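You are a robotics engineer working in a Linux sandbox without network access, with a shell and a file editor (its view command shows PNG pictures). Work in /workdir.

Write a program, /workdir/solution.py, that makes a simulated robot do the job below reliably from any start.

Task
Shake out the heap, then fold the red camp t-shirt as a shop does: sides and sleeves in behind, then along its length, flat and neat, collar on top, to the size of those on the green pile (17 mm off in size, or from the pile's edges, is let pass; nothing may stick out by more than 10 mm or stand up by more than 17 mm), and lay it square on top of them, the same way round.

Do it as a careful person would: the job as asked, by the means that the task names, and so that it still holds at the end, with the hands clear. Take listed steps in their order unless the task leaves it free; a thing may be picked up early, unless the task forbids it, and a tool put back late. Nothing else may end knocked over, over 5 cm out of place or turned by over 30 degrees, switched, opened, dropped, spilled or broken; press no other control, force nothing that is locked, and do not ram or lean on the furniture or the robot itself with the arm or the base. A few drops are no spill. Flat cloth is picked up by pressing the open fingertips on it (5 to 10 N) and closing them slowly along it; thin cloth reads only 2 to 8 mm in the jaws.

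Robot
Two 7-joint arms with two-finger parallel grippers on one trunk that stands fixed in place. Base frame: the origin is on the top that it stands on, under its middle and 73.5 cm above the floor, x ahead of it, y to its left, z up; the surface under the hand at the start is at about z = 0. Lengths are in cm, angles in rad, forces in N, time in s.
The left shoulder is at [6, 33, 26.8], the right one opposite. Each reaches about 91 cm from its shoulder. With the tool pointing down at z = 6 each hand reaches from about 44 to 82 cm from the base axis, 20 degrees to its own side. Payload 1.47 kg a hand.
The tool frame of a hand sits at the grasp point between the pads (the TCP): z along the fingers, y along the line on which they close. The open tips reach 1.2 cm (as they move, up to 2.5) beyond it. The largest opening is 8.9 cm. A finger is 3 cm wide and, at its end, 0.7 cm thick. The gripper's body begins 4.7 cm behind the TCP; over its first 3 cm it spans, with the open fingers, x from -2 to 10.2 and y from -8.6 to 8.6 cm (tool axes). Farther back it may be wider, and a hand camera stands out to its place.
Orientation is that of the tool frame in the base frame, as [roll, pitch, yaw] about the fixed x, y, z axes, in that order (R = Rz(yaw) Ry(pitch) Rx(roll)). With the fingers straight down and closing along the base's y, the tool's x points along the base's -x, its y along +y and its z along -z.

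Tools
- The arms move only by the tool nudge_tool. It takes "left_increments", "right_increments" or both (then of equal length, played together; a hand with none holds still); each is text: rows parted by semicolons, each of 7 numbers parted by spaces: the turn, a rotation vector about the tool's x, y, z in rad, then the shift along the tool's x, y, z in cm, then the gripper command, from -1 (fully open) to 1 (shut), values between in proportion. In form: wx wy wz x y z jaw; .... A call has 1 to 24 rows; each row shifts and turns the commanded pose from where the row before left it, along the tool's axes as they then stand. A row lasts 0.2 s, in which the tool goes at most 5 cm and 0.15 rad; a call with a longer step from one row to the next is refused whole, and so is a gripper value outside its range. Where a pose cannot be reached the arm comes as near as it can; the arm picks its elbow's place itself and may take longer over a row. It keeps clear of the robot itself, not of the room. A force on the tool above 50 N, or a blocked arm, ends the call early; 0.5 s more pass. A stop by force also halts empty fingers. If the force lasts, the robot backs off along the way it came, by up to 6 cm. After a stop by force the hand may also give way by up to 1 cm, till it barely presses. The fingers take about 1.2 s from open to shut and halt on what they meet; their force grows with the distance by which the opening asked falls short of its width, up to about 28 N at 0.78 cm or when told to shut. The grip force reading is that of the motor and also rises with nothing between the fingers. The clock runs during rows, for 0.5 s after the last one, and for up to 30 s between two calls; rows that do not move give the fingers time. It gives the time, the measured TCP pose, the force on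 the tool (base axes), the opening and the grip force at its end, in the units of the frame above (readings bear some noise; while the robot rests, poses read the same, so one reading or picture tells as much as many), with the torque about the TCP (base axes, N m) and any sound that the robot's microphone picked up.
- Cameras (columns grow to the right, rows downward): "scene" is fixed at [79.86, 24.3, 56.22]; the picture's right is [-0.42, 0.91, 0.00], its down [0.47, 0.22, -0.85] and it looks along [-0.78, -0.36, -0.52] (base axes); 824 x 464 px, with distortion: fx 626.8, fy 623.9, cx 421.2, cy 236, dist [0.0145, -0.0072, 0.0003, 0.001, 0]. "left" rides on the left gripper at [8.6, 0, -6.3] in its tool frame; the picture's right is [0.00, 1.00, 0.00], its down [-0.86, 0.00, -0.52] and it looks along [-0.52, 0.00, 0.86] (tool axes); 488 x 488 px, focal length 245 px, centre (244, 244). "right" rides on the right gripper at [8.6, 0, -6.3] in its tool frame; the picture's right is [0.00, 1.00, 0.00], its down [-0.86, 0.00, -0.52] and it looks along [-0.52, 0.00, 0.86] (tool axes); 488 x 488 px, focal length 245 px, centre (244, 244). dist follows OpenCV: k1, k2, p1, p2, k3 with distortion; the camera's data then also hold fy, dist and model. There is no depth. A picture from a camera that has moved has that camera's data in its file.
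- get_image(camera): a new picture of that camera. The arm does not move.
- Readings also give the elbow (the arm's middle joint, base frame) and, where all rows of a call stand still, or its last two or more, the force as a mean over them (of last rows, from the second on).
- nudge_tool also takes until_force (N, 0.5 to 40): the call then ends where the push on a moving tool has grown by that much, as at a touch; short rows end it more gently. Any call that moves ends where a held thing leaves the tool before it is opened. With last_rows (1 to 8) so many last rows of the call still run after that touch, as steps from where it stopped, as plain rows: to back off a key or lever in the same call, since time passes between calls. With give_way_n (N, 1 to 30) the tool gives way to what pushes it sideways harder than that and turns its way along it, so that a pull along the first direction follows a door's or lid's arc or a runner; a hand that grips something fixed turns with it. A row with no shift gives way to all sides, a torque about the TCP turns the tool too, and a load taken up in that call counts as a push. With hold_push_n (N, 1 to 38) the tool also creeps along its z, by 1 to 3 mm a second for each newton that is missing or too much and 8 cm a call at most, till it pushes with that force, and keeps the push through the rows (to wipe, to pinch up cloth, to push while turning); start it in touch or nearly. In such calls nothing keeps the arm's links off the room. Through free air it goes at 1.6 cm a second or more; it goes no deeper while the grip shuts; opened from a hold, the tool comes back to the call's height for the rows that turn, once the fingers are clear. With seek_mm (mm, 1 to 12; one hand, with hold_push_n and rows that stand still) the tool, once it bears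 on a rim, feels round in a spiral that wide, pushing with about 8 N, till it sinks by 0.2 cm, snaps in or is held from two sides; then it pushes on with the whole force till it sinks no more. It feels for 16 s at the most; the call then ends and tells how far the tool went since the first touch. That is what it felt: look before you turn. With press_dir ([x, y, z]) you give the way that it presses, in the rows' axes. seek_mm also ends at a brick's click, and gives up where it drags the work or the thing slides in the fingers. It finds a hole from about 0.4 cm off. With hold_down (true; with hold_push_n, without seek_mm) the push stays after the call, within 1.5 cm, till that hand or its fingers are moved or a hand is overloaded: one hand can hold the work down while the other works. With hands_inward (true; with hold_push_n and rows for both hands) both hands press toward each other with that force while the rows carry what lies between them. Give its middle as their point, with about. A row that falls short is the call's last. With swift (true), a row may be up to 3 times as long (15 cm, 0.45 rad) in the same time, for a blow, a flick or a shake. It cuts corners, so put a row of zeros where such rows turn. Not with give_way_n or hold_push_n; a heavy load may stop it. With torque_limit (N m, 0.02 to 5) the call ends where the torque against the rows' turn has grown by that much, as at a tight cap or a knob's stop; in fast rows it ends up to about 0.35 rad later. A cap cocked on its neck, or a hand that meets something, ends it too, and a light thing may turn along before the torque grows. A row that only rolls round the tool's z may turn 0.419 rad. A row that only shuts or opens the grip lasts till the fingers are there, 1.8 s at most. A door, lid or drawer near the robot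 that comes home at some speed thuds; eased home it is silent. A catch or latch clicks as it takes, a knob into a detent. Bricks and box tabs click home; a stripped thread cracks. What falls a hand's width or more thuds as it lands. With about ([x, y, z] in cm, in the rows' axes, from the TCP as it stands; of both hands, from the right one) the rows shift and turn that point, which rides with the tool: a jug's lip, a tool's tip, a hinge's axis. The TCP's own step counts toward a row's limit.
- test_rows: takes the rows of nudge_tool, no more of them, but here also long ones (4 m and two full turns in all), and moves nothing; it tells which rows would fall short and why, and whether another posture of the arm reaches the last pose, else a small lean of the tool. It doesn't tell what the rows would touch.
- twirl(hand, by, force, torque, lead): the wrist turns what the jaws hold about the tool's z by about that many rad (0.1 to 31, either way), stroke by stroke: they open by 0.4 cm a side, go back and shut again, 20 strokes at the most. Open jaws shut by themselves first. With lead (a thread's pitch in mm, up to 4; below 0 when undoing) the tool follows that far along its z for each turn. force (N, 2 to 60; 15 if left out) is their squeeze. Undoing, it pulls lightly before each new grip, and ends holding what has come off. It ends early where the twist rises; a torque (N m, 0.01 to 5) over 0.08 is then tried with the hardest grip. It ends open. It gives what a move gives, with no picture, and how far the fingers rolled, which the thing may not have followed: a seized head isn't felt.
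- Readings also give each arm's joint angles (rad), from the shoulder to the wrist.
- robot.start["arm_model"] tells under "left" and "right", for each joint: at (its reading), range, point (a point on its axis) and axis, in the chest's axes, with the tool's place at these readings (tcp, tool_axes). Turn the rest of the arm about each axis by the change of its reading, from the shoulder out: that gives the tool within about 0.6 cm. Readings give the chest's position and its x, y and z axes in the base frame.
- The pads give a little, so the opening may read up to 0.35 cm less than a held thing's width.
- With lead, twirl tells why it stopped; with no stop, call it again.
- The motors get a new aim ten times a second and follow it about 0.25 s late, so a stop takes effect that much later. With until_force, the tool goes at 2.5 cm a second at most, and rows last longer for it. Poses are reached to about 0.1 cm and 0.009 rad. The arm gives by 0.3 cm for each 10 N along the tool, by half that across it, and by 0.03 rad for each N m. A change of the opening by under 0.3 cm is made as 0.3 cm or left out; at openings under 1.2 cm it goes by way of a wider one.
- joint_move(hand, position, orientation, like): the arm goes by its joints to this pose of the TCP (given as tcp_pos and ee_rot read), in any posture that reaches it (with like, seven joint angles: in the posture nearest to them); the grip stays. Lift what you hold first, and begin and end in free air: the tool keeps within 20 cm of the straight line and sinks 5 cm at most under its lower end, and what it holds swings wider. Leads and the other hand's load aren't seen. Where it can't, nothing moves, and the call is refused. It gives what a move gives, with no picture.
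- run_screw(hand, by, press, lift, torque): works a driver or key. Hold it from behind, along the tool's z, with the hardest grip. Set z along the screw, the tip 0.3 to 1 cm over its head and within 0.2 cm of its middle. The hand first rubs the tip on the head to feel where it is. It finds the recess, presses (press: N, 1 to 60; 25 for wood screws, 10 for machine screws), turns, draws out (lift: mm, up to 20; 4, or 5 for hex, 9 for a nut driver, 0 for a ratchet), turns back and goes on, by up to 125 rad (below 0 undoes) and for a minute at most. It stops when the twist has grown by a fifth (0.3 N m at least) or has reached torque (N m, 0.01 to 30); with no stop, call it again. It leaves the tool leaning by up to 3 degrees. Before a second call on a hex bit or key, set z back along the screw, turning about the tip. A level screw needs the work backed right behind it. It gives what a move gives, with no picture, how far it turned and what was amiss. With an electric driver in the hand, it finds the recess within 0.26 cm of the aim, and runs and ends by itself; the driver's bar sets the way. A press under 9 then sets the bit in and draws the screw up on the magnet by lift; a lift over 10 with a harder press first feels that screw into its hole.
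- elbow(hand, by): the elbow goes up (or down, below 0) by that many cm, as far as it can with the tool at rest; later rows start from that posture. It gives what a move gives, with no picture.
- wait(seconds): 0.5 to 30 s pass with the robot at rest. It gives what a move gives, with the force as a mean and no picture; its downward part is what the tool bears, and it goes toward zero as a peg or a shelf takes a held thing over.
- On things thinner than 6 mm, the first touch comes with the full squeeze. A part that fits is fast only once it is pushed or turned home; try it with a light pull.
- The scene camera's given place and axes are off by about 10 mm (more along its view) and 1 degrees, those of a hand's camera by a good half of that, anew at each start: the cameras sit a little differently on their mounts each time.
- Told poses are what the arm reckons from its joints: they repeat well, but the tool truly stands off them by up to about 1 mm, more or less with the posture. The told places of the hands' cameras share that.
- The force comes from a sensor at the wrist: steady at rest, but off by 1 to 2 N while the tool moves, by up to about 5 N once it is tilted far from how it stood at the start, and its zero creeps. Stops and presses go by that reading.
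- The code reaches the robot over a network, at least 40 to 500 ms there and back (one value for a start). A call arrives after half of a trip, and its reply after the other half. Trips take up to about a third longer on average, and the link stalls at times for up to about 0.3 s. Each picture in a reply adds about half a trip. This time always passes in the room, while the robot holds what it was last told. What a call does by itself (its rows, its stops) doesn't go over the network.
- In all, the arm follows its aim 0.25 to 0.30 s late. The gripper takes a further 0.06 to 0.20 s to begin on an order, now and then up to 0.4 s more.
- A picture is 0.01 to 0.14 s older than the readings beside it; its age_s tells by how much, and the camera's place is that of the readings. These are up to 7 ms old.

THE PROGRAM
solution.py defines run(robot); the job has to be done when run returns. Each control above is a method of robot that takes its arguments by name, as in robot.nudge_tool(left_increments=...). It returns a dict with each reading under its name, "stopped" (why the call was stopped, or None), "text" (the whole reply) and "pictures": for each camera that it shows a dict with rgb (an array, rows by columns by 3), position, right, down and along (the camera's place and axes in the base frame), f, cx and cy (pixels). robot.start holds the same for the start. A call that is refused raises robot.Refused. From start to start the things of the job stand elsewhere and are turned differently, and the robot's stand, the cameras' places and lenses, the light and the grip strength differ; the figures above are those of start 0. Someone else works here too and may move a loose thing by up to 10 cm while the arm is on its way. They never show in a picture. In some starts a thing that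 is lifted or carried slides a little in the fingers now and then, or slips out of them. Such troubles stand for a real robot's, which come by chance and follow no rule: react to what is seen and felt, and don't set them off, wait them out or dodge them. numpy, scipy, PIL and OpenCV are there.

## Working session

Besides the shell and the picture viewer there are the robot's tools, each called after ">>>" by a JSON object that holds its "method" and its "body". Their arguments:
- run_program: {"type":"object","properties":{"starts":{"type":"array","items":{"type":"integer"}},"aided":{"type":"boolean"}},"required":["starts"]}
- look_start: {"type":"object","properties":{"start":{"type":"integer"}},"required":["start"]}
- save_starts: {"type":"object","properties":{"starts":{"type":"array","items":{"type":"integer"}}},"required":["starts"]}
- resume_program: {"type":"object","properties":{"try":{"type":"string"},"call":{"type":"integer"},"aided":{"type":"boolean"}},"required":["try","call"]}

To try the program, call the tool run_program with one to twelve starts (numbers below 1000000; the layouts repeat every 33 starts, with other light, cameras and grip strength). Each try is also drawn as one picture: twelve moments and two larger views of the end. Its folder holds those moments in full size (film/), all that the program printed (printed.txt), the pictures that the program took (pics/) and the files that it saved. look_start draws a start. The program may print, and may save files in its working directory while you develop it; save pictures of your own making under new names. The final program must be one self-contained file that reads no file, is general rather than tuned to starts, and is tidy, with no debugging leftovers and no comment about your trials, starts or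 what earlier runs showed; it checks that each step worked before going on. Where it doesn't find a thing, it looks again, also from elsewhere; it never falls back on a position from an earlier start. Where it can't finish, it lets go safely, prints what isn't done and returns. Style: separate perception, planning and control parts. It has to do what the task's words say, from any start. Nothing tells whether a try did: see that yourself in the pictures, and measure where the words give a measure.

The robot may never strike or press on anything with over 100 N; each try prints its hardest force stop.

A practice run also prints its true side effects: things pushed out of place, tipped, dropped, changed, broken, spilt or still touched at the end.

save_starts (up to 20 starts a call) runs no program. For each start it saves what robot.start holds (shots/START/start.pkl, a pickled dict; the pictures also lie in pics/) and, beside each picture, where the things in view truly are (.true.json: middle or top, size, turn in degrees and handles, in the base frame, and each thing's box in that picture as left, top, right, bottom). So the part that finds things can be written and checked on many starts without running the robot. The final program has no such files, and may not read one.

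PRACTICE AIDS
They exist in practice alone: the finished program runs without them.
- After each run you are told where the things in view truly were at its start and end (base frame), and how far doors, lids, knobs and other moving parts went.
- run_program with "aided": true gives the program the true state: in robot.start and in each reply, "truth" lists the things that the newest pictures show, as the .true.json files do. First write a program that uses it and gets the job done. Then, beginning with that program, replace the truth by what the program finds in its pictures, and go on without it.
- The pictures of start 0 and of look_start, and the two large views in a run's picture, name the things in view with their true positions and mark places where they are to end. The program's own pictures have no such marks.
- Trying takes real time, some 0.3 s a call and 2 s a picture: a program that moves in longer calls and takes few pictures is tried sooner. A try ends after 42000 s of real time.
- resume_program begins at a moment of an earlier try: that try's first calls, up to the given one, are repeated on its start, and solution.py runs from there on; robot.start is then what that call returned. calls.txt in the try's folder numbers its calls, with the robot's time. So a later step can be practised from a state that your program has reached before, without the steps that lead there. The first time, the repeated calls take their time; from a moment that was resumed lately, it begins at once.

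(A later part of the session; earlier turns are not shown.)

```bash
cd /workdir; ls; wc -l src/*; cat mk.sh; cat dev/probe3.py; cat dev/mkp3.py | head -60
```

```text
__pycache__
dev
mk.sh
old
pics
runs
shots
solution.py
src
start0
   76 src/a_head.py
  218 src/b_maps.py
  214 src/c_things.py
  118 src/d0_pose.py
   85 src/d1_sites.py
  363 src/d2_moves.py
  201 src/e_control.py
  347 src/f_job.py
 1622 total
#!/bin/bash
cd /workdir; cat src/a_head.py src/b_maps.py src/c_things.py src/d*.py src/e*.py $(ls src/f*.py 2>/dev/null) "$@" > solution.py && python3 -m py_compile solution.py && date
import time as _tm, zlib, base64, pickle as _pk
def run(robot):
    A=Hands(robot); f=open("log.txt","w"); t0=_tm.time()
    def P(*a): print(*a,f"[{_tm.time()-t0:.0f}s]",file=f,flush=True)
    A.move([{h:A.pose(h).shifted(gap=2) for h in HANDS},{"rows":4}],slack=99); A.asked={h:2 for h in HANDS}
    def why(legs):
        track=A.track([{h:l[h] for h in HANDS if h in l} for l in legs],200.,1.6); r=robot.test_rows(**A.increments(track,0,24))
        return [k[0]+v[v.find("("):][:70] for k,v in r.items() if "fall short" in k]
    un=lambda b:np.unpackbits(np.frombuffer(b,np.uint8)).reshape(MAP_SHAPE)>0
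    for name,kind,T,m,pile,F in _pk.loads(zlib.decompress(base64.b64decode(CASES))):
        T=un(T); c=Cloth(un(m),None,True); room=Room(T,Box(*np.array(pile),18.6,22.6)); F=Frame(*np.array(F)); P(name,kind)
        def first(name,moves):
            found=m=None; notes=[]
            for i,m in enumerate(moves):
                if not room.admits(m.preview()): notes.append(f"{i}:admit"); continue
                if not m.suits_wrists(): notes.append(f"{i}:wrist"); continue
                if not all(map(A.travel,m.approach())): notes.append(f"{i}:travel"); continue
                r=why(m.preview())
                if not r: found=i; break
                notes.append(f"{i}:{r}")
            P("  ",name,"option",found,m and {h:(p.xy.round(1),np.degrees(p.lean).round()) for h,p in m.pinches.items()},"|",*notes[-3:]); return m
        if kind=="length":
            st=find_strip(c,F.ahead); m=first("length",length_folds(c,st,room,0.0)); legs=m.preview(); end=(legs[-1][LEFT].xy+legs[-1][RIGHT].xy)/2
            pk=Box(end+st.ahead*(11.4-4.0),st.ahead,18.9,22.9); P("   packet",pk.centre.round(),"edge",sample(room.to_edge,pk.corners()).min().round(1))
            m=first("scoop",packet_lifts(Cloth(pk.mask(),None,True),pk,0.0)); legs=m.preview()
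            A.move([{h:replace(p,gap=2) for h,p in legs[-1].items()}],slack=99)
            P("   stack",[not why(l) for l in stackings(pk,legs[1],room.pile)])
        if kind=="side":
            S,_=fit_spread(c,find_hem(c,-F.ahead) or Frame(F.at(0,-2),F.ahead),T)
            for parts in (("sleeve","hem"),("hem",),("sleeve",)): first(parts,side_folds(c,S,RIGHT,parts,9.0,room,0.0))
        if kind=="air":
            for k in (0,1):
                yaw=near_angle(heading(perp(F.ahead)),easy_yaw(RIGHT,F.at(0,14))+k*1.6,math.pi)
                ok=A.travel({RIGHT:pose_at(RIGHT,F.at(8,15),56,yaw,2.0)}); legs=trail_legs(F,yaw); e=legs[-1][RIGHT]
                P("   trail",ok,round(yaw,1),e.xy.round(1),sample(room.to_edge,e.xy[None]).round(1),why(legs),why(legs+retreats(RIGHT,e,F.outward(RIGHT),sweep_off(2.0),room)[0]),
                  why(legs+[{RIGHT:l[RIGHT]} for l in hoist(F,CORNER_HANG)({RIGHT:e,LEFT:pose_at(LEFT,F.at(14,15),0,1.5)})]))
import sys,zlib,base64; sys.path.insert(0,'/workdir/dev')
from sh import *
cases=[]
for s,n,kind in [(202,195,'length'),(202,346,'length'),(177,144,'side'),(177,374,'side'),(210,202,'side'),(169,49,'air'),(202,22,'air'),(196,22,'air')]:
    d=f'/workdir/runs/045_start{s}'; N=pickle.load(open(d+'/rec.pkl','rb'))[0]['notes']; table=np.unpackbits(N['table'])[:np.prod(MAP_SHAPE)].reshape(MAP_SHAPE).astype(bool)
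    f,r,t=min(looks(d),key=lambda x:abs(x[1]['n']-n)); c=find_cloth(View(r['cam'],load(f),N['mounts'][r['cam']]),0.6,'red',grow(table,6))
    F=N['folding'] if kind!='air' else N['airing']
    cases.append((f'{s}#{n}',kind,bytes(N['table']),np.packbits(c.mask).tobytes(),[N['pile'][k].tolist() for k in('centre','ahead')],[F[k].tolist() for k in('centre','ahead')]))
open('/tmp/p3data.py','w').write('CASES=%r\n'%base64.b64encode(zlib.compress(pickle.dumps(cases))))
```

```bash
cd /workdir; cat src/d2_moves.py
```

```text
# ---------------------------------------------------------------- planning: grips and paths

CORNER_HANG, HEM_HANG = 32.0, 40.0  # how far the shirt hangs down from two far corners, and from its hem
PACKET_HANG, SCOOP = 15.0, rad(22)  # the packet is gripped this far from its fold, with the fingers leaning in
SHOULDER_LINE = LENGTH - 0.6  # how far the corners of a flat strip's collar end lie from its hem

# How the fingers come out from under a side, as (out, up): smoothing the packet's top, or sparing the strip's flaps.
UNHOOK = [(0.7, 0.3), (1.5, 0.8), (4.5, 0.8), (5.0, 5.0)]
SLIP_OUT = [(0.7, 0.3), (1.5, 1.2), (3.5, 3.5), (4.0, 5.0)]


@dataclass
class Pinch:
    """Where the open fingers press on the cloth, and how far the hand travels while they shut."""
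    xy: np.ndarray
    travel: np.ndarray
    yaw: float
    gap: float
    lean: np.ndarray
    hover: float
    floor: float = 0.0

    def above(self, hand, z):
        return pose_at(hand, self.xy, self.floor + z, self.yaw, self.gap, self.lean)

    def shut(self, hand):
        return self.above(hand, 0.3).shifted(self.travel[:2], gap=0.0)


def edge_pinch(edge, inward, yaw, inset, hover=0.6, scoop=0.0):
    """The inner finger holds the cloth down while the outer one sweeps its edge up against it."""
    gap = inset + 1.5
    travel = np.array([*inward * (gap / 2 - 0.15), -0.3 * gap * math.sin(scoop)])
    return Pinch(edge + inward * (inset - gap / 2), travel, yaw, gap, inward * scoop, hover)


def corner_pinch(hand, corner, yaw, depth, floor=0.0):
    """Both fingers gather the cloth behind a corner; a leaning hand closes where they stand level."""
    tip, inward = corner
    xy = tip + inward * (2.0 + depth)
    if np.linalg.norm(reach_lean(hand, [*xy, floor], NO_LEAN)) > rad(4):
        yaw = near_angle(easy_yaw(hand, xy), yaw, math.pi)
    return Pinch(xy, np.array([*0.6 * direction(yaw), 0.0]), yaw, 4.0, NO_LEAN, 1.2, floor)


def side_scoops(cloth, box, along, pitch, depth):
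    """Pinches that reach under both sides of a folded shirt."""
    pinches = {}
    for hand in HANDS:
        edge = cloth.edge(box.at(0, along), box.outward(hand))
        pinch = edge_pinch(edge, -box.outward(hand), camera_yaw(hand, edge, box.ahead), 3.3 + depth, 1.5, SCOOP)
        pinches[hand] = replace(pinch, lean=pinch.lean + box.ahead * pitch)
    return pinches


@dataclass
class Move:
    """Pinches, and the legs that follow from the poses in which the hands then are."""
    pinches: dict
    path: Callable

    def approach(self):
        """Legs to above the pinches; hands that end close together come in from the sides."""
        above = {hand: pinch.above(hand, CLEAR_HEIGHT) for hand, pinch in self.pinches.items()}
        return [parted(above, 20.0), above] if len(above) == 2 else [above]

    def hover(self, z=0.0):
        return {hand: pinch.above(hand, pinch.hover + z) for hand, pinch in self.pinches.items()}

    def preview(self):
        held = {hand: pinch.shut(hand) for hand, pinch in self.pinches.items()}
        return [self.hover(), held] + self.path(held)

    def suits_wrists(self):
        return all(abs(wrist_turn(hand, pose)) < 3.0 for leg in self.preview() for hand, pose in leg.items())


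def arc(held, ends, rise, steps=10):
    """Legs over half an ellipse from the held poses to the end poses, as a fold needs them."""
    def pose(hand, share):
        start, end = held[hand], ends[hand]
        plain = start.blend(end, share)
        xy = start.xy + (end.xy - start.xy) * (1 - math.cos(math.pi * share)) / 2
        z = plain.tip[2] + rise * np.linalg.norm(end.xy - start.xy) / 2 * math.sin(math.pi * share)
        return pose_at(hand, xy, z, plain.yaw, 0.0, plain.lean)

    return [{hand: pose(hand, (i + 1) / steps) for hand in held} for i in range(steps)]


def line_yaws(places, site):
    """Yaws that close across the line between two places and keep the wrists in range on to the site."""
    line = heading(places[LEFT] - places[RIGHT])
    turn = near_angle(heading(perp(site.ahead)) - line, 0.0, 2 * math.pi)
    return {hand: near_angle(line, (easy_yaw(hand, xy) + easy_yaw(hand, site.at(SIDE[hand] * 16, 6)) - turn) / 2, math.pi)
            for hand, xy in places.items()}


def line_poses(site, held, width, along, z):
    """Both hands on a line across the site, turned along with the cloth that they hold."""
    across = heading(perp(site.ahead))
    turn = near_angle(across - heading(held[LEFT].xy - held[RIGHT].xy), 0.0, 2 * math.pi)
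    poses = {}
    for hand in HANDS:
        yaw, easy = near_angle(across, held[hand].yaw + turn, math.pi), easy_yaw(hand, site.at(SIDE[hand] * 18, 12))
        poses[hand] = pose_at(hand, site.at(SIDE[hand] * width / 2, along), z,
                              yaw if abs(yaw - easy) < 2.3 else near_angle(yaw, easy, math.pi))
    return poses


def hoist(site, hang):
    """The path that lifts what two hands hold until it hangs free over the site."""
    def path(held):
        width = np.linalg.norm(held[LEFT].xy - held[RIGHT].xy)
        return [{hand: moved(hand, pose, z=7) for hand, pose in held.items()},
                line_poses(site, held, width, 22, hang + 9)]

    return path


def parted(held, width):
    """The two hands at least this far apart."""
    span = held[LEFT].xy - held[RIGHT].xy
    spare = max(width - np.linalg.norm(span), 0.0) / 2
    return {hand: moved(hand, pose, SIDE[hand] * spare * unit(span)) for hand, pose in held.items()}


def lay_legs(site, held, width, hang):
    """Legs that lay the hanging cloth down toward the robot and draw it a little, to smooth it."""
    return [line_poses(site, held, width - less, along, z)
            for less, along, z in [(0.8, hang + 4, hang + 3), (0.8, hang, hang - 2), (0.8, 4, 3), (1.8, 0, 0.8)]]


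def sweep_off(way):
    """How opening fingers leave an edge that they have laid down: how far out and how far up."""
    return [(-0.6, 0.0), (way, 0.0), (way + 1, 3.0)]


def retreats(hand, pose, way, steps, room):
    """Ways for an opening hand to leave the cloth by the given steps; the last one goes straight up."""
    *sweeps, upward = ([{hand: moved(hand, pose, share * out * way, up, gap=2.0)} for out, up in steps]
                       for share in (1.0, 0.6, 0.3, 0.0))
    return [*filter(room.admits, sweeps), upward]


def corner_lifts(corners, site, hang, depth):
    """Ways to take two corners and hang the shirt from them."""
    corners = dict(zip(HANDS, sorted(corners, key=lambda corner: -site.local(corner[0])[0])))
    yaws = line_yaws({hand: tip for hand, (tip, _) in corners.items()}, site)
    for turn in (0.0, 0.8, -0.8):
        yield Move({hand: corner_pinch(hand, corners[hand], yaws[hand] + turn * SIDE[hand], depth) for hand in HANDS},
                   hoist(site, hang))


def hem_lifts(cloth, hem, site, depth):
    """Ways to take the hem beside its corners and hang the shirt from it."""
    edges = {}
    for hand in HANDS:
        out = perp(hem.ahead) * SIDE[hand] * np.sign(hem.ahead @ site.ahead)
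        edges[hand] = cloth.edge(cloth.edge(hem.at(0, 2), out) - 1.8 * out, -hem.ahead)
    yaws = line_yaws(edges, site)
    for flipped in ((), (RIGHT,), (LEFT,)):
        turned = {hand: yaw - (hand in flipped) * math.copysign(math.pi, yaw - easy_yaw(hand, edges[hand]))
                  for hand, yaw in yaws.items()}
        yield Move({hand: edge_pinch(edges[hand], hem.ahead, turned[hand], 3.0 + depth) for hand in HANDS},
                   hoist(site, HEM_HANG))


def bundle_lifts(cloth, way, site, room, depth):
    """Ways for one hand, the right one if it can, to take a tip and to lift the shirt clear over the site."""
    for hand in (RIGHT, LEFT):
        for (corner, floor), turn in product(room.first_grips(cloth, way, hand), (0.0, 0.8, -0.8)):
            easy = (easy_yaw(hand, corner[0]) + easy_yaw(hand, site.at(0, 14))) / 2

            def path(held, hand=hand, easy=easy):
                yaw = near_angle(heading(perp(site.ahead)), (held[hand].yaw + 2 * easy) / 3, math.pi)
                return [{hand: moved(hand, held[hand], z=14)}, {hand: pose_at(hand, site.at(8, 15), 56, yaw)}]

            yaw = near_angle(heading(corner[1]) + turn, easy, math.pi)
            yield Move({hand: corner_pinch(hand, corner, yaw, depth, floor)}, path)


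def trail_legs(site, yaw):
    """Legs that trail the hanging shirt across the site and end clear of the arm's base."""
    swerve = max(range(12), key=lambda more: min(np.linalg.norm(site.at(-28, 16 + more) - SHOULDER[RIGHT]), 16.0))
    return [{RIGHT: pose_at(RIGHT, site.at(across, 16 + share * swerve), z, yaw)}
            for across, share, z in [(30, 0.0, 52), (-20, 0.85, 5), (-28, 1.0, 2)]]


def put_down_legs(hand, pose, site):
    """Legs that bring whatever one hand still holds back onto the table."""
    yaw = easy_yaw(hand, site.at(0, 15))
    return [{hand: moved(hand, pose, z=max(0.0, 30 - pose.tip[2]))}] + [
        {hand: pose_at(hand, site.at(SIDE[hand] * across, 15), z, yaw)} for across, z in [(-8, 54), (14, 3)]]


def tip_lifts(corner, holding, site, depth):
    """Ways for the left hand to take the far tip of what the right one holds, and to hang the shirt from both."""
    yaw = line_yaws({LEFT: corner[0], RIGHT: holding.xy}, site)[LEFT]
    for turn in (0.0, 0.8, -0.8):
        yield Move({LEFT: corner_pinch(LEFT, corner, yaw + turn, depth)},
                   lambda held: hoist(site, CORNER_HANG)({**held, RIGHT: holding}))


def cuff_place(cloth, frame, side, start, room):
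    """The first place on a sleeve's edge, from start toward the hem, that lies on the table and clear of the pile."""
    out = frame.outward(side)
    places = np.array([cloth.edge(start - down * frame.ahead, out, 0.8) for down in np.arange(0, 7, 1.5)])
    spare = np.minimum(sample(room.to_edge, places) - 0.5, sample(room.to_pile, places + 2.2 * out) - 1.8)
    return places[np.argmax(np.minimum(spare, 0))]


def sleeve_pulls(cloth, spread, room, depth):
    """Ways to draw both sleeves out to where they belong."""
    frame, edges, goals = spread.frame(), {}, {}
    for hand in HANDS:
        start = sleeve_tip(cloth, spread, hand) - 1.5 * frame.ahead
        edges[hand] = cuff_place(cloth, frame, hand, start, room)
        down = (start - edges[hand]) @ frame.ahead
        goals[hand] = spread.at(SIDE[hand] * (22.6 - 0.75 * down), max(30.6 - down, frame.local(edges[hand])[1] - 2.0))

    def path(held):
        return [{hand: moved(hand, pose, z=0.7) for hand, pose in held.items()},
                {hand: pose_at(hand, goals[hand], 0.7, pose.yaw) for hand, pose in held.items()}]

    for camera in (frame.ahead, -frame.ahead):
        yield Move({hand: edge_pinch(edge, -frame.outward(hand), camera_yaw(hand, edge, camera),
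                                     np.clip(abs(frame.local(edge)[0]) - HALF_WIDTH, 1.7, 2.2) + depth)
                    for hand, edge in edges.items()}, path)


def side_folds(cloth, spread, side, parts, half_width, room, depth):
    """Ways to fold the named parts of one side over the back, the best one first.

    Where the robot is in the way, the hand at the hem grips farther up and leans its wrist away.
    """
    frame, alone = spread.frame(), len(parts) == 1
    out, line = frame.outward(side), frame.at(SIDE[side] * half_width, 0)
    cuff = cuff_place(cloth, frame, side, spread.at(SIDE[side] * SLEEVE_TIP[0], SLEEVE_TIP[1] - 0.7), room)
    for hands, (along, pitch), tilt in product(((side, other(side)), (other(side), side)),
                                               ((3.0, 0), (5.0, 0), (5.0, 14), (8.0, 14)), (1.0, 0.5, 0.0)):
        hem = cloth.edge(spread.at(SIDE[side] * HALF_WIDTH, along), out)
        # edge, inset and lean; then at the end: height, slack and added lean
        plans = {"sleeve": (cuff, 2.2, NO_LEAN, 2.1, 0.3 if alone else 0.6, out * rad(15) * tilt),
                 "hem": (hem, 1.8, -frame.ahead * rad(pitch), 2.2, -1.0 if alone else 1.1 - 0.2 * along, out * rad(30) * tilt)}
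        shares = {hand: plans[part] for hand, part in zip(hands, parts)}

        def path(held, shares=shares):
            ends = {hand: Pose(np.array([*(held[hand].xy + out * (2 * (line - held[hand].xy) @ out + slack)), z]),
                               held[hand].yaw, lean + added, 0.0)
                    for hand, (_, _, lean, z, slack, added) in shares.items()}
            return arc(held, ends, 0.7)

        move = Move({hand: replace(edge_pinch(edge, -out, camera_yaw(hand, edge, frame.ahead), inset + depth), lean=lean)
                     for hand, (edge, inset, lean, *_) in shares.items()}, path)
        if all(pose.lean @ out < rad(10) for pose in move.hover().values()):  # or the outer finger passes over the edge
            yield move


def overhang(strip, room):
    """How far the strip's shoulders reach beyond the table's edge."""
    shoulders = [strip.end(-1) + SHOULDER_LINE * strip.ahead + 7.5 * strip.outward(hand) for hand in HANDS]
    return -sample(room.to_edge, shoulders).min()


def draws_ahead(strip, room):
    """How far to draw the strip ahead so that its packet lies on the table and clear of the shoulders, best first."""
    def cramp(draw):
        sides = np.array([strip.end(-1) + draw * strip.ahead + 9.5 * strip.outward(hand) for hand in HANDS])
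        near = 30.0 - min(np.linalg.norm(side - SHOULDER[hand]) for hand, side in zip(HANDS, sides))
        over = 1.0 - sample(room.to_edge, sides + 18 * strip.ahead).min()
        return max(near, 0) + 3 * max(over, 0) + 3 * max(24 - sides[:, 0].mean(), 0) + 0.2 * draw

    return sorted([0, *range(3, 26, 2)], key=cramp)[:6]


def strip_pleats(cloth, strip, room, depth):
    """Ways to draw the strip to where it is best folded and then to take its shoulders back onto the table."""
    back = overhang(strip, room) + 2.5
    along = SHOULDER_LINE - max(back + 1.0, 8.0) - strip.length / 2
    for draw, pitch in product(draws_ahead(strip, room), (0, -8, 8)):
        def path(held, draw=draw):
            return [carry_poses(strip, strip, held, ahead, z, 0, 0) for ahead, z in
                    [(0, 1.0), (draw, 1.0), (draw - 3, 3.5), (-back + 2, 3.5), (-back, 1.5)]]

        yield Move(side_scoops(cloth, strip, along, rad(pitch), depth), path)


def length_folds(cloth, strip, room, depth):
    """Ways to fold the collar end over the hem so that the packet is as long as the pile; a pleat is drawn out first.

    The pinches take the flaps along, and the hands come down in a straight line: so the sleeves do not swing out.
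    """
    ahead, hem = strip.ahead, Frame(strip.end(-1), strip.ahead)
    edges = {hand: cloth.edge(cloth.edge(strip.end(1) - 5 * ahead, strip.outward(hand)) - 1.8 * strip.outward(hand), ahead, 0.5)
             for hand in HANDS}
    pleat = SHOULDER_LINE - np.mean([hem.local(edge)[1] for edge in edges.values()])
    crease = LENGTH - 2.2 - room.pile.length
    draws = sorted(draws_ahead(strip, room), key=lambda draw: draw * (pleat > 2))
    # the sides to which the cameras stand out, and how far the wrists lean apart
    stances = [((LEFT, RIGHT), 0), ((LEFT, RIGHT), 5), ((RIGHT, RIGHT), 9), ((LEFT, LEFT), 9)]
    for (cameras, apart), draw, tilt in product(stances, draws, (20, 10)):
        leans = {hand: -strip.outward(hand) * rad(apart) for hand in HANDS}

        def path(held, draw=draw, tilt=tilt, leans=leans):
            starts = {hand: moved(hand, pose, ahead * (draw + pleat), 1.0 if draw else 0.0) for hand, pose in held.items()}
            ends, astray = {}, hem.local((held[LEFT].xy + held[RIGHT].xy) / 2)[0]
            for hand, pose in held.items():
                across, along = hem.local(pose.xy)
                end = hem.at(across - astray, draw + 2 * crease - along - pleat)
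                ends[hand] = Pose(np.array([*end, 1.6]), pose.yaw, leans[hand] + ahead * rad(tilt), 0.0)
            rise = arc(starts, ends, 0.87, 14)
            legs = rise[:7] + rise[-1:]
            return [starts] + legs if draw else legs[min(max(round(pleat / 2), 0), 3):]

        yield Move({hand: replace(edge_pinch(edge, -ahead, camera_yaw(hand, edge, strip.outward(camera)), 4.0 + depth, 1.2),
                                  lean=leans[hand]) for (hand, edge), camera in zip(edges.items(), cameras)}, path)


def carry_poses(frame, packet, held, along, z, pitch, roll):
    """The hands as they gripped the packet, were it at frame and shifted along it; their wrists stay apart."""
    turn = near_angle(heading(frame.ahead) - heading(packet.ahead), 0.0, 2 * math.pi)
    lean, poses = frame.ahead * pitch + perp(frame.ahead) * roll, {}
    for hand in (LEFT, RIGHT):
        wanted = lean - frame.outward(hand) * SCOOP
        xy = frame.at(*(packet.local(held[hand].xy) + [0, along]))
        poses[hand] = pose_at(hand, xy, z, held[hand].yaw + turn, 0.0, wanted)
        lean = lean + poses[hand].lean - wanted
    return poses


def packet_lifts(cloth, packet, depth):
    """Ways to scoop up the packet by its sides, near the collar, and to let it hang."""
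    def path(held):
        return [carry_poses(packet, packet, held, along, z, 0, 0) for along, z in
                [(5, 8), (PACKET_HANG - 3, PACKET_HANG - 1), (PACKET_HANG - 3, PACKET_HANG + 10)]]

    for pitch in (0, -8, 8):
        yield Move(side_scoops(cloth, packet, packet.length / 2 - PACKET_HANG, rad(pitch), depth), path)


def stackings(packet, held, pile):
    """Paths that lay the hanging packet on the pile, from its fold on; held is where it was gripped."""
    for pitch in (0, -15, 15, -30):
        for roll in (0, -15, 15):
            yield [carry_poses(pile, packet, held, along, PILE_TOP + z, rad(pitch), rad(roll)) for along, z in
                   [(PACKET_HANG, PACKET_HANG + 4), (PACKET_HANG, PACKET_HANG + 1), (1.9, 5.4), (-0.1, 1.3)]]


def pat_places(pile):
    """Where the stacked shirt is patted flat: from the chest outward, and once more where the sleeves lie."""
    rows = [(along, (-6.3, 0.0, 6.3)) for along in (-2.0, -7.3, 3.5, 9.0)]
    rows += [(along, (-6.8, -2.8, 2.8, 6.8)) for along in (0.7, -4.6)]
    return [pile.at(across * (-1) ** i, along) for i, (along, row) in enumerate(rows) for across in row]


def pat_poses(hand, pile, places):
    """A hand's poses level with the pile's top; a leaning hand is turned so that its fingertips stand level."""
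    easy = easy_yaw(hand, pile.centre)
    upright = all(not reach_lean(hand, [*xy, PILE_TOP], NO_LEAN).any() for xy in places)
    yaw = near_angle(heading(pile.ahead), easy, math.pi)
    return [pose_at(hand, xy, PILE_TOP, yaw if upright else easy_yaw(hand, xy), 3.0) for xy in places]
```

```bash
cd /workdir; cat src/e_control.py
```

```text
# ---------------------------------------------------------------- control

WIDEST = 8.9


class Arms:
    """Moves the hands through poses and notices stops and poses that were not reached."""

    def __init__(self, robot):
        self.robot, self.reply = robot, robot.start
        self.asked = {hand: self.gap(hand) if self.gap(hand) > 1.5 else 0.0 for hand in HANDS}

    def time(self):
        return self.reply["t"]

    def gap(self, hand):
        return self.reply[hand + "_finger_gap"]

    def force(self, hand):
        return np.array(self.reply[hand + "_wrist_force"], float)

    def pose(self, hand):
        """The measured pose, with the opening that was last asked for."""
        axes = Rotation.from_euler("xyz", self.reply[hand + "_ee_rot"]).as_matrix()
        tip = np.array(self.reply[hand + "_tcp_pos"], float) + FINGER * axes[:, 2]
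        lean = unit(axes[:2, 2]) * math.acos(min(1.0, -axes[2, 2]))
        wound = easy_yaw(hand, tip) + SIDE[hand] * self.reply[hand + "_joint angles"][6]
        yaw = near_angle(heading(-(leaning(lean).T @ axes)[:2, 0]), wound, 2 * math.pi)
        return Pose(tip, yaw, lean, self.asked[hand])

    def poses(self, hands):
        return {hand: self.pose(hand) for hand in hands}

    def track(self, legs, step, turn):
        """Each hand's poses, row by row. A leg maps hands to poses and may name its least "rows"."""
        track = {hand: [self.pose(hand)] for hand in HANDS if any(hand in leg for leg in legs)}
        for leg in legs:
            spans = {hand: (poses[-1], leg.get(hand, poses[-1])) for hand, poses in track.items()}
            rows = max([leg.get("rows", 1)] + [a.rows_to(b, step, turn) for a, b in spans.values()])
            for hand, (a, b) in spans.items():
                track[hand] += [a.blend(b, (i + 1) / rows) for i in range(rows)]
        return track

    @staticmethod
    def increments(track, first, last):
        def row(a, b):
            axes = a.axes()
            numbers = [*Rotation.from_matrix(axes.T @ b.axes()).as_rotvec(), *(axes.T @ (b.tcp() - a.tcp())),
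                       np.clip(1 - 2 * b.gap / WIDEST, -1, 1)]
            return " ".join(f"{number:.5f}" for number in numbers)

        return {hand + "_increments": ";".join(map(row, poses[first:last], poses[first + 1:last + 1]))
                for hand, poses in track.items()}

    def can_reach(self, legs):
        track = self.track([{hand: leg[hand] for hand in HANDS if hand in leg} for leg in legs], 200.0, 1.6)
        reply = self.robot.test_rows(**self.increments(track, 0, 24))
        return not any("fall short" in key for key in reply)

    def move(self, legs, step=4.6, turn=0.14, slack=1.5, **options):
        """Runs the legs; returns False where until_force ended them."""
        track = self.track(legs, step, turn)
        count = len(next(iter(track.values()))) - 1
        share = math.ceil(count / math.ceil(count / 24))
        for first in range(0, count, share):
            last = min(first + share, count)
            try:
                self.reply = self.robot.nudge_tool(**self.increments(track, first, last), **options)
            except self.robot.Refused as refusal:
                raise Setback(str(refusal)) from refusal
            self.asked.update({hand: poses[last].gap for hand, poses in track.items()})
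            if self.reply["stopped"]:
                if "until_force" in options and "left the tool" not in self.reply["stopped"]:
                    return False
                raise Setback(self.reply["stopped"])
            for hand, poses in track.items():
                if np.linalg.norm(self.pose(hand).tip - poses[last].tip) > slack:
                    raise Setback(f"the {hand} hand did not reach its place")
        return True

    def swing(self, hand, pose):
        """Takes a hand to a pose by the joints, elbow up, unless the arm finds no way."""
        try:
            self.reply = self.robot.joint_move(hand=hand, position=pose.tcp().tolist(), like=posture(hand, pose),
                                               orientation=Rotation.from_matrix(pose.axes()).as_euler("xyz").tolist())
        except self.robot.Refused:
            return
        if self.reply["stopped"]:
            raise Setback(self.reply["stopped"])

    def raise_elbows(self):
        for hand in HANDS:
            if abs(self.reply[hand + "_joint angles"][2]) > 0.8:
                with suppress(self.robot.Refused):
                    self.reply = self.robot.elbow(hand=hand, by=25)

    def picture(self, hand):
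        return self.robot.get_image(camera=hand)["pictures"][hand]


class Hands(Arms):
    """The gestures with cloth: pinching, carrying, shaking, stretching and letting go."""

    def shut(self):
        return [hand for hand in HANDS if self.asked[hand] == 0]

    def empty(self):
        return [hand for hand in self.shut() if self.gap(hand) < 0.12]

    def travel(self, leg):
        """Takes the free hands up and on to the given poses, or else aside; tells whether they got there."""
        self.raise_elbows()
        free = self.poses(hand for hand in HANDS if hand not in self.shut())
        low = {hand: moved(hand, pose, z=CLEAR_HEIGHT - pose.tip[2])
               for hand, pose in free.items() if pose.tip[2] < CLEAR_HEIGHT - 2}
        if low:
            with suppress(Setback):
                self.move([low], slack=math.inf)
        goals = {hand: leg.get(hand) or parked(hand) for hand in sorted(free, key=lambda hand: (hand in leg, -free[hand].tip[2]))}

        def away():
            return {hand: pose for hand, pose in goals.items() if self.pose(hand).rows_to(pose, 1.5, 0.1) > 1}

        for first in (True, False, False):
            for hand, pose in away().items():
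                self.swing(hand, pose)
            if first and len(away()) == 2:  # each arm may stand in the other's way
                self.swing(LEFT, parked(LEFT))
        return not any(hand in leg for hand in away())

    def first_reachable(self, paths):
        for legs in paths:
            if self.can_reach(legs):
                return legs
        raise OutOfReach("the arms do not reach")

    def take(self, moves):
        """Pinches the cloth for the first move that is within reach, and gives that move's path."""
        for move in moves:
            if move.suits_wrists() and all(map(self.travel, move.approach())) and self.can_reach(move.preview()):
                break
        else:
            raise OutOfReach("the arms do not reach")
        self.move([move.hover(3.5), {"rows": 3, **move.hover()}])
        if any(self.force(hand)[2] > 6 for hand in move.pinches):
            raise Setback("a finger has met something hard")
        now = self.poses(move.pinches)
        shut = {hand: replace(pose, tip=pose.tip + move.pinches[hand].travel, gap=0.0) for hand, pose in now.items()}
        self.move([{"rows": 5, **now}, {"rows": 6, **shut}, {"rows": 1}], hold_push_n=7, slack=math.inf)
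        held = self.poses(move.pinches)
        if self.empty() or any(self.gap(hand) > 1.6 for hand in held):
            self.open(held)
            raise Miss("the fingers did not get hold of the cloth")
        return move.path(held)

    def carry(self, legs, **options):
        finished = self.move(legs, **{"slack": 4.0, **options})
        if self.empty():
            raise Setback("the shirt slipped out of the fingers")
        return finished

    def shake(self, stroke):
        up = self.poses(self.shut())
        down = {hand: moved(hand, pose, z=-stroke) for hand, pose in up.items()}
        self.carry([down, {"rows": 1}, up, {"rows": 1}] * 2, step=14.0, turn=0.4, swift=True)

    def width(self):
        return float(np.linalg.norm(self.pose(LEFT).xy - self.pose(RIGHT).xy))

    def stretch(self, goals, force):
        """Parts the hands toward their goals, but only until the cloth between them is just taut."""
        across, slack_forces = unit(self.pose(LEFT).xy - self.pose(RIGHT).xy), self.force(RIGHT) - self.force(LEFT)
        for _ in range(5):
            pull = (self.force(RIGHT) - self.force(LEFT) - slack_forces)[:2] @ across / 2
            if pull > 0.8 or self.carry([goals], step=0.4, until_force=force):
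                return

    def open(self, hands):
        """Opens the fingers where they are and lifts them off."""
        now = self.poses(hands)
        self.move([{"rows": 3, **{hand: pose.shifted(z=0.2, gap=3.0) for hand, pose in now.items()}},
                   {hand: moved(hand, pose, z=3.0, gap=3.0) for hand, pose in now.items()}], step=1.6, slack=math.inf)

    def pat(self, hand, pose):
        """Presses the fingertips lightly on a place; tells whether it was within reach."""
        above, near = ({hand: moved(hand, pose, z=z)} for z in (5.0, 2.4))
        if self.pose(hand).tip[2] > CLEAR_HEIGHT - 2:
            self.travel({hand: moved(hand, pose, z=CLEAR_HEIGHT - pose.tip[2])})
        if not self.can_reach([above, {hand: pose}]):
            return False
        self.move([above, near], step=3.0)
        self.move([{hand: pose.shifted(z=-0.3)}], step=0.5, until_force=9)
        self.move([above], step=3.0)
        return True

    def release(self, options):
        """Opens the fingers a little and takes them off the cloth, each hand by the first of its ways that it reaches."""
        ways = [next(filter(self.can_reach, each[:-1]), each[-1]) for each in options]
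        first, *rest = ({hand: pose for part in parts for hand, pose in part.items()} for parts in zip(*ways))
        with suppress(Setback):  # a way that ends early is made up for when the hands rise
            self.move([{"rows": 3, **first}, *rest], step=1.6, slack=math.inf)
```

```bash
cd /workdir; cat src/f_job.py
```

```text
# ---------------------------------------------------------------- the job

ATTEMPTS = 25
PATIENCE, TIME_LIMIT = 1800.0, 2400.0  # s; until then a flaw means folding anew, and a new attempt may begin
OPEN_AREA = 865.0  # the shirt covers at least this when it is draped from two opposite corners
SPREADING = 0.6  # the strip is folded this much narrower than the pile, as it widens when it is handled
RIM = 0.45  # a folded shirt's rounded edges reach this far beyond what is seen of its top, and its collar three times as far


class Job:
    """The steps of the job. Each begins with a look that checks what the step before has left."""

    def __init__(self, robot):
        self.hands = Hands(robot)
        self.mounts = self.table = self.room = self.airing = self.folding = self.spread = self.view = None
        self.places, self.flaws, self.failed_sites = {}, {}, []

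    # looking

    def survey(self):
        pictures = []
        for leg in SURVEY:
            self.hands.travel(leg)
            pictures += [(hand, self.hands.picture(hand)) for hand in HANDS]
        self.mounts = calibrate(pictures)
        views = [View(hand, picture, self.mounts[hand]) for hand, picture in pictures]
        self.table = find_table(views)
        for colour in ("red", "green"):
            found = filter(None, (find_cloth(view, 4.0, colour, grow(self.table, 3)) for view in views))
            best = max(found, key=lambda cloth: (cloth.whole, area(cloth.mask)), default=None)
            self.places[colour] = best.middle() if best else np.array(LOOKOUTS[0], float)

    def look(self, xy, height, turn):
        hand = LEFT if xy[1] > 14 or RIGHT in self.hands.shut() else RIGHT
        self.hands.travel({hand: view_pose(hand, xy, height, SIDE[hand] * math.pi + turn)})
        self.view = View(hand, self.hands.picture(hand), self.mounts[hand])
        return self.view

    def seek(self, colour, z, height, turn=0.0):
        """Finds a shirt from straight above, where it was last or else from other places."""
        for xy in [self.places[colour]] + LOOKOUTS:
            cloth = find_cloth(self.look(xy, height, turn), z, colour, grow(self.table, 6))
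            for _ in range(2):
                if cloth and not (cloth.whole and np.linalg.norm(cloth.middle() - xy) < height / 7):
                    xy = cloth.middle()
                    cloth = find_cloth(self.look(xy, height, turn), z, colour, grow(self.table, 6))
            if cloth:
                self.places[colour] = np.asarray(xy, float)
                return cloth
        raise Lost(f"no {colour} cloth is to be seen on the table")

    def shirt(self, site, z, height=58.0):
        return self.seek("red", z, height, heading(site.ahead))

    def locate_pile(self):
        for turn in (0.0, 0.6, -0.6):
            cloth = self.seek("green", PILE_TOP - 0.6, 50.0, turn)
            if cloth.whole and 280 < area(cloth.mask) < 520 and area(cloth.printed) > 25:
                box = cloth.folded_box(cloth.toward_print())
                pile = Box(box.at(0, -RIM), box.ahead, box.width + 2 * RIM, box.length + 3 * RIM)
                if not self.room or pile.size_error(self.room.pile) < 1.2:
                    self.room = Room(self.table, pile)
                    return
        raise Setback("the top of the green pile is not in full view")

    def flat_shirt(self):
        """The shirt as it lies on its front at the folding site, and how much of its outline is in place."""
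        cloth = self.shirt(self.folding, 0.5)
        hem = self.spread.frame() if self.spread else find_hem(cloth, -self.folding.ahead)
        if cloth.shows_front():
            raise Setback("the shirt lies on its back")
        if not hem:
            raise Setback("the hem does not lie straight")
        self.spread, share = fit_spread(cloth, hem, self.table)
        return cloth, share

    def demand(self, what, error, limit):
        """Asks for neatness. Once time is short a flaw is only noted, so that the shirt still ends folded."""
        if error > limit:
            self.flaws[what] = f"{what} is {error:.1f} cm off"
            if self.hands.time() < PATIENCE:
                raise Setback(self.flaws[what])

    # opening out

    def take(self, moves):
        return self.hands.take(move for move in moves if self.room.admits(move.preview()))

    def release(self, ways, steps):
        self.hands.release([retreats(hand, self.hands.pose(hand), way, steps, self.room) for hand, way in ways.items()])

    def persist(self, step, *arguments):
        """Repeats a step whose pinch has missed, each time deeper into the cloth."""
        for depth in (0.0, 0.5, 1.0):
            try:
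                return step(*arguments, depth)
            except Miss:
                continue
        raise Setback("the fingers do not get hold of the cloth")

    def trail(self, way, depth):
        """Lifts the shirt by its farthest tip in a way, shakes it and trails it, so that the opposite tip lies free."""
        cloth = self.shirt(self.airing, 1.0)
        self.hands.carry(self.take(bundle_lifts(cloth, way, self.airing, self.room, depth)))
        self.places["red"] = self.airing.at(-4, 15)
        if LEFT in self.hands.shut():
            raise Setback("the shirt had to be fetched with the left hand")
        self.hands.shake(12.0)
        self.hands.carry(trail_legs(self.airing, self.hands.pose(RIGHT).yaw), slack=10.0)

    def take_far_tip(self, depth):
        holding = self.hands.pose(RIGHT)
        view = self.look(self.airing.at(10, 15), 50.0, heading(self.airing.ahead))
        cloth = find_cloth(view, 0.6, "red", grow(self.table, 6))
        if not cloth:
            raise Setback("the shirt has not come along")
        corner = cloth.corner(lambda points: np.linalg.norm(points - holding.xy, axis=1))
        self.hands.carry(self.take(tip_lifts(corner, holding, self.airing, depth)))

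    def take_sleeves(self, depth):
        """The draped shirt's farthest tip is a sleeve; of its near corners the other sleeve is the farther from it."""
        cloth = self.shirt(self.airing, 0.6)
        far = cloth.corner(lambda points: self.airing.local(points)[:, 1] + 0.3 * np.abs(self.airing.local(points)[:, 0]))
        ends = [cloth.corner(lambda points: points @ (self.airing.outward(hand) - 0.5 * self.airing.ahead)) for hand in HANDS]
        near = max(ends, key=lambda end: np.linalg.norm(end[0] - far[0]))
        self.hands.carry(self.take(corner_lifts([far, near], self.airing, CORNER_HANG, depth)))

    def take_hem(self, outward, depth):
        cloth = self.shirt(self.airing, 0.6)
        hem = find_hem(cloth, outward)
        if not hem:
            raise Setback("the hem does not lie free")
        self.hands.carry(self.take(hem_lifts(cloth, hem, self.folding, depth)))

    def drape(self, site, widest, hang):
        """Stretches and shakes the shirt that hangs from both hands, and lays it down toward the robot."""
        self.hands.stretch(parted(self.hands.poses(HANDS), widest), 1.8)
        width = self.hands.width()
        self.hands.shake(7.0)
        self.hands.raise_elbows()
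        self.hands.carry(lay_legs(site, self.hands.poses(HANDS), width, hang), step=3.6, slack=6.0)
        self.release({hand: -site.ahead for hand in HANDS}, sweep_off(3.2 if site is self.folding else 2.0))
        self.places["red"], self.spread = site.at(0, hang / 2), None

    def air(self):
        """Drapes the shirt from two corners; gives it, and its hem where that lies free on the far side."""
        self.drape(self.airing, 47.0, CORNER_HANG)
        cloth = self.shirt(self.airing, 0.6)
        return cloth, find_hem(cloth, self.airing.ahead)

    def open_out(self):
        """From any state to one in which the shirt lies on its back with the hem free on the far side.

        Draped from a sleeve and the opposite hem corner, the shirt shows which side is up and where its sleeves are.
        Draped from those it is turned over. Other tips bring up the other side. As the collar often hides the print,
        the side is checked again once the shirt is laid flat.
        """
        ahead = self.airing.ahead
        way = near_left = unit(self.airing.outward(LEFT) - 0.5 * ahead)
        self.persist(self.trail, near_left)
        self.release({RIGHT: self.airing.outward(RIGHT)}, sweep_off(2.0))
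        for _ in range(6):
            self.persist(self.trail, way)
            self.persist(self.take_far_tip)
            cloth, hem = self.air()
            turned = not hem and not cloth.shows_front() and area(cloth.mask) > OPEN_AREA
            if turned:
                self.persist(self.take_sleeves)
                cloth, hem = self.air()
            if hem and not cloth.lies_face_down(hem):
                return
            way = near_left if hem or turned else ahead
        raise Setback("the shirt does not come open")

    def pull_sleeves(self, depth):
        cloth, _ = self.flat_shirt()
        lift, goals = self.take(sleeve_pulls(cloth, self.spread, self.room, depth))
        self.hands.carry([lift])
        self.hands.stretch(goals, 1.4)
        self.release({hand: self.spread.frame().outward(hand) for hand in HANDS}, sweep_off(3.0))

    def smooth_out(self):
        """Draws the sleeves out and tells whether the shirt is fit to be folded; the folds hide a turned-over cuff."""
        for pulls, enough in enumerate((0.85, 0.5, 0.4)):
            if pulls:
                self.persist(self.pull_sleeves)
            cloth, share = self.flat_shirt()
            cover = sleeve_cover(cloth, self.spread, self.table)
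            if share < 0.8 or np.linalg.norm(self.spread.axes[1]) < 0.965 or cover < 0.25:
                break
            if cover > enough:
                return True
        return False

    def lay_flat(self):
        for outward in (self.airing.ahead, -self.folding.ahead, -self.folding.ahead):
            self.persist(self.take_hem, outward)
            self.drape(self.folding, 28.8, HEM_HANG)
            if self.smooth_out():
                return
        raise Setback("the shirt does not lie flat")

    # folding

    def fold_parts(self, side, parts, depth):
        cloth, half = self.shirt(self.folding, 0.5), (self.room.pile.width - SPREADING) / 2
        if side == LEFT:
            errors = half_widths(cloth, self.spread.frame(), RIGHT) - half
            self.demand("the first side", max(errors.max(), -0.6 * errors.min()), 1.5)
            half -= np.clip(np.median(errors), -0.25, 0.8)
        self.hands.carry(self.take(side_folds(cloth, self.spread, side, parts, half, self.room, depth)), step=3.5)
        self.release({hand: -self.spread.frame().outward(side) for hand in self.hands.shut()}, sweep_off(2.2))

    def fold_side(self, side):
        """Folds a side in with both hands, or part by part where there is room for one hand only."""
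        try:
            self.persist(self.fold_parts, side, ("sleeve", "hem"))
        except OutOfReach:
            for part in ("hem", "sleeve"):
                self.persist(self.fold_parts, side, (part,))

    def strip(self):
        cloth = self.shirt(self.folding, 0.8)
        return cloth, find_strip(cloth, self.spread.frame().ahead)

    def draw_in(self, depth):
        """Where the shoulders hang over the table's edge, takes them back onto it."""
        cloth, strip = self.strip()
        self.demand("the width", abs(strip.width + SPREADING / 2 - self.room.pile.width), 1.7)
        if overhang(strip, self.room) > 1.5:
            self.hands.carry(self.take(strip_pleats(cloth, strip, self.room, depth)), step=2.5)
            self.release({hand: strip.outward(hand) for hand in HANDS}, SLIP_OUT)

    def fold_length(self, depth):
        cloth, strip = self.strip()
        self.hands.carry(self.take(length_folds(cloth, strip, self.room, depth)), step=3.5)
        self.places["red"] = (self.hands.pose(LEFT).xy + self.hands.pose(RIGHT).xy) / 2 + 8 * strip.ahead
        self.release({hand: -strip.ahead for hand in HANDS}, sweep_off(4.8))

    def packet(self, z, ahead):
        cloth = self.seek("red", z, 40.5 + z)
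        if not cloth.shows_front():
            raise Setback("the shirt's front is not on top")
        packet = cloth.folded_box(ahead)
        self.demand("an edge", cloth.jut(packet), 1.0)
        return cloth, packet

    def stack(self, depth):
        self.locate_pile()
        cloth, packet = self.packet(1.8, self.spread.frame().ahead)
        self.demand("the size", packet.size_error(self.room.pile), 1.8)
        lift = self.take(packet_lifts(cloth, packet, depth))
        held, pile = self.hands.poses(HANDS), self.room.pile
        self.hands.carry(lift, step=3.5)
        legs = self.hands.first_reachable(stackings(packet, held, replace(pile, centre=pile.at(0.25, 0))))
        self.places["red"] = pile.centre
        self.hands.carry(legs[:2], step=3.0)
        self.hands.raise_elbows()
        self.hands.carry(legs[2:], step=2.0)
        self.release({hand: pile.outward(hand) for hand in HANDS}, UNHOOK)

    def check_landing(self):
        if np.linalg.norm(self.seek("red", PILE_TOP + 1.8, PILE_TOP + 42.3).middle() - self.room.pile.centre) > 3.0:
            raise Setback("the shirt has not come to lie on the pile")

    def flatten(self):
        pile = self.room.pile
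        places = pat_places(pile)
        for hand in sorted(HANDS, key=lambda hand: abs(np.linalg.norm(pile.centre - SHOULDER[hand]) - 45)):
            places = [pose.xy for pose in pat_poses(hand, pile, places) if not self.hands.pat(hand, pose)]

    def inspect(self):
        """Checks the stacked shirt against where the pile was, and against what is still to be seen of it."""
        self.flaws, pile = {}, self.room.pile
        cloth, packet = self.packet(PILE_TOP + 1.8, pile.ahead)
        self.demand("the size", packet.size_error(pile), 1.5)
        self.demand("the place", np.abs(pile.local(packet.corners()) - pile.local(pile.corners())).max(), 1.6)
        green = find_cloth(self.view, PILE_TOP, "green", self.table & (distance_map(pile.centre) < 26))
        if green:
            self.demand("the pile's edge", -np.percentile(clearance(packet.mask())[green.mask], 1), 1.7)

    # the whole

    def attempt(self):
        if not self.room:
            self.locate_pile()
        self.airing, self.folding = self.room.airing_site(self.failed_sites), None
        self.open_out()
        with suppress(Setback):
            self.locate_pile()
        self.folding = self.room.folding_site(self.failed_sites)
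        self.lay_flat()
        for side in (RIGHT, LEFT):
            self.fold_side(side)
        self.persist(self.draw_in)
        self.persist(self.fold_length)
        self.persist(self.stack)
        self.check_landing()
        with suppress(Setback):
            self.flatten()
        self.inspect()

    def abandon(self):
        if self.airing:
            self.failed_sites.append(self.folding or self.airing)
        self.put_down()

    def put_down(self):
        """Lays down what the hands still hold and takes them clear."""
        holding = [hand for hand in self.hands.shut() if hand not in self.hands.empty()]
        carrier = next((hand for hand in holding[::-1] if self.hands.pose(hand).tip[2] > 14), None)
        for _ in range(3):
            try:
                others = [hand for hand in self.hands.shut() if hand != carrier]
                if others:
                    self.hands.open(others)
                self.hands.travel({})
                if carrier in self.hands.shut():
                    self.hands.move(put_down_legs(carrier, self.hands.pose(carrier), self.airing), slack=math.inf)
                    self.hands.open([carrier])
                    self.places["red"] = self.airing.at(0, 15)
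                return self.hands.travel({})
            except Setback as setback:
                print("While letting go:", setback)


def run(robot):
    job = Job(robot)
    try:
        job.survey()
        for _ in range(ATTEMPTS):
            try:
                job.attempt()
                break
            except Setback as setback:
                if job.hands.time() > TIME_LIMIT:
                    raise
                print("Starting again:", setback)
                job.abandon()
        else:
            raise Setback("no attempt came to its end")
        flaws = ", ".join(job.flaws.values())
        print(f"Not done neatly: {flaws}." if flaws else "The red shirt lies folded on the green pile.")
    except (Lost, Setback) as trouble:
        print(f"Not done, the shirt is not folded and stacked: {trouble}.")
    finally:
        job.put_down()
```

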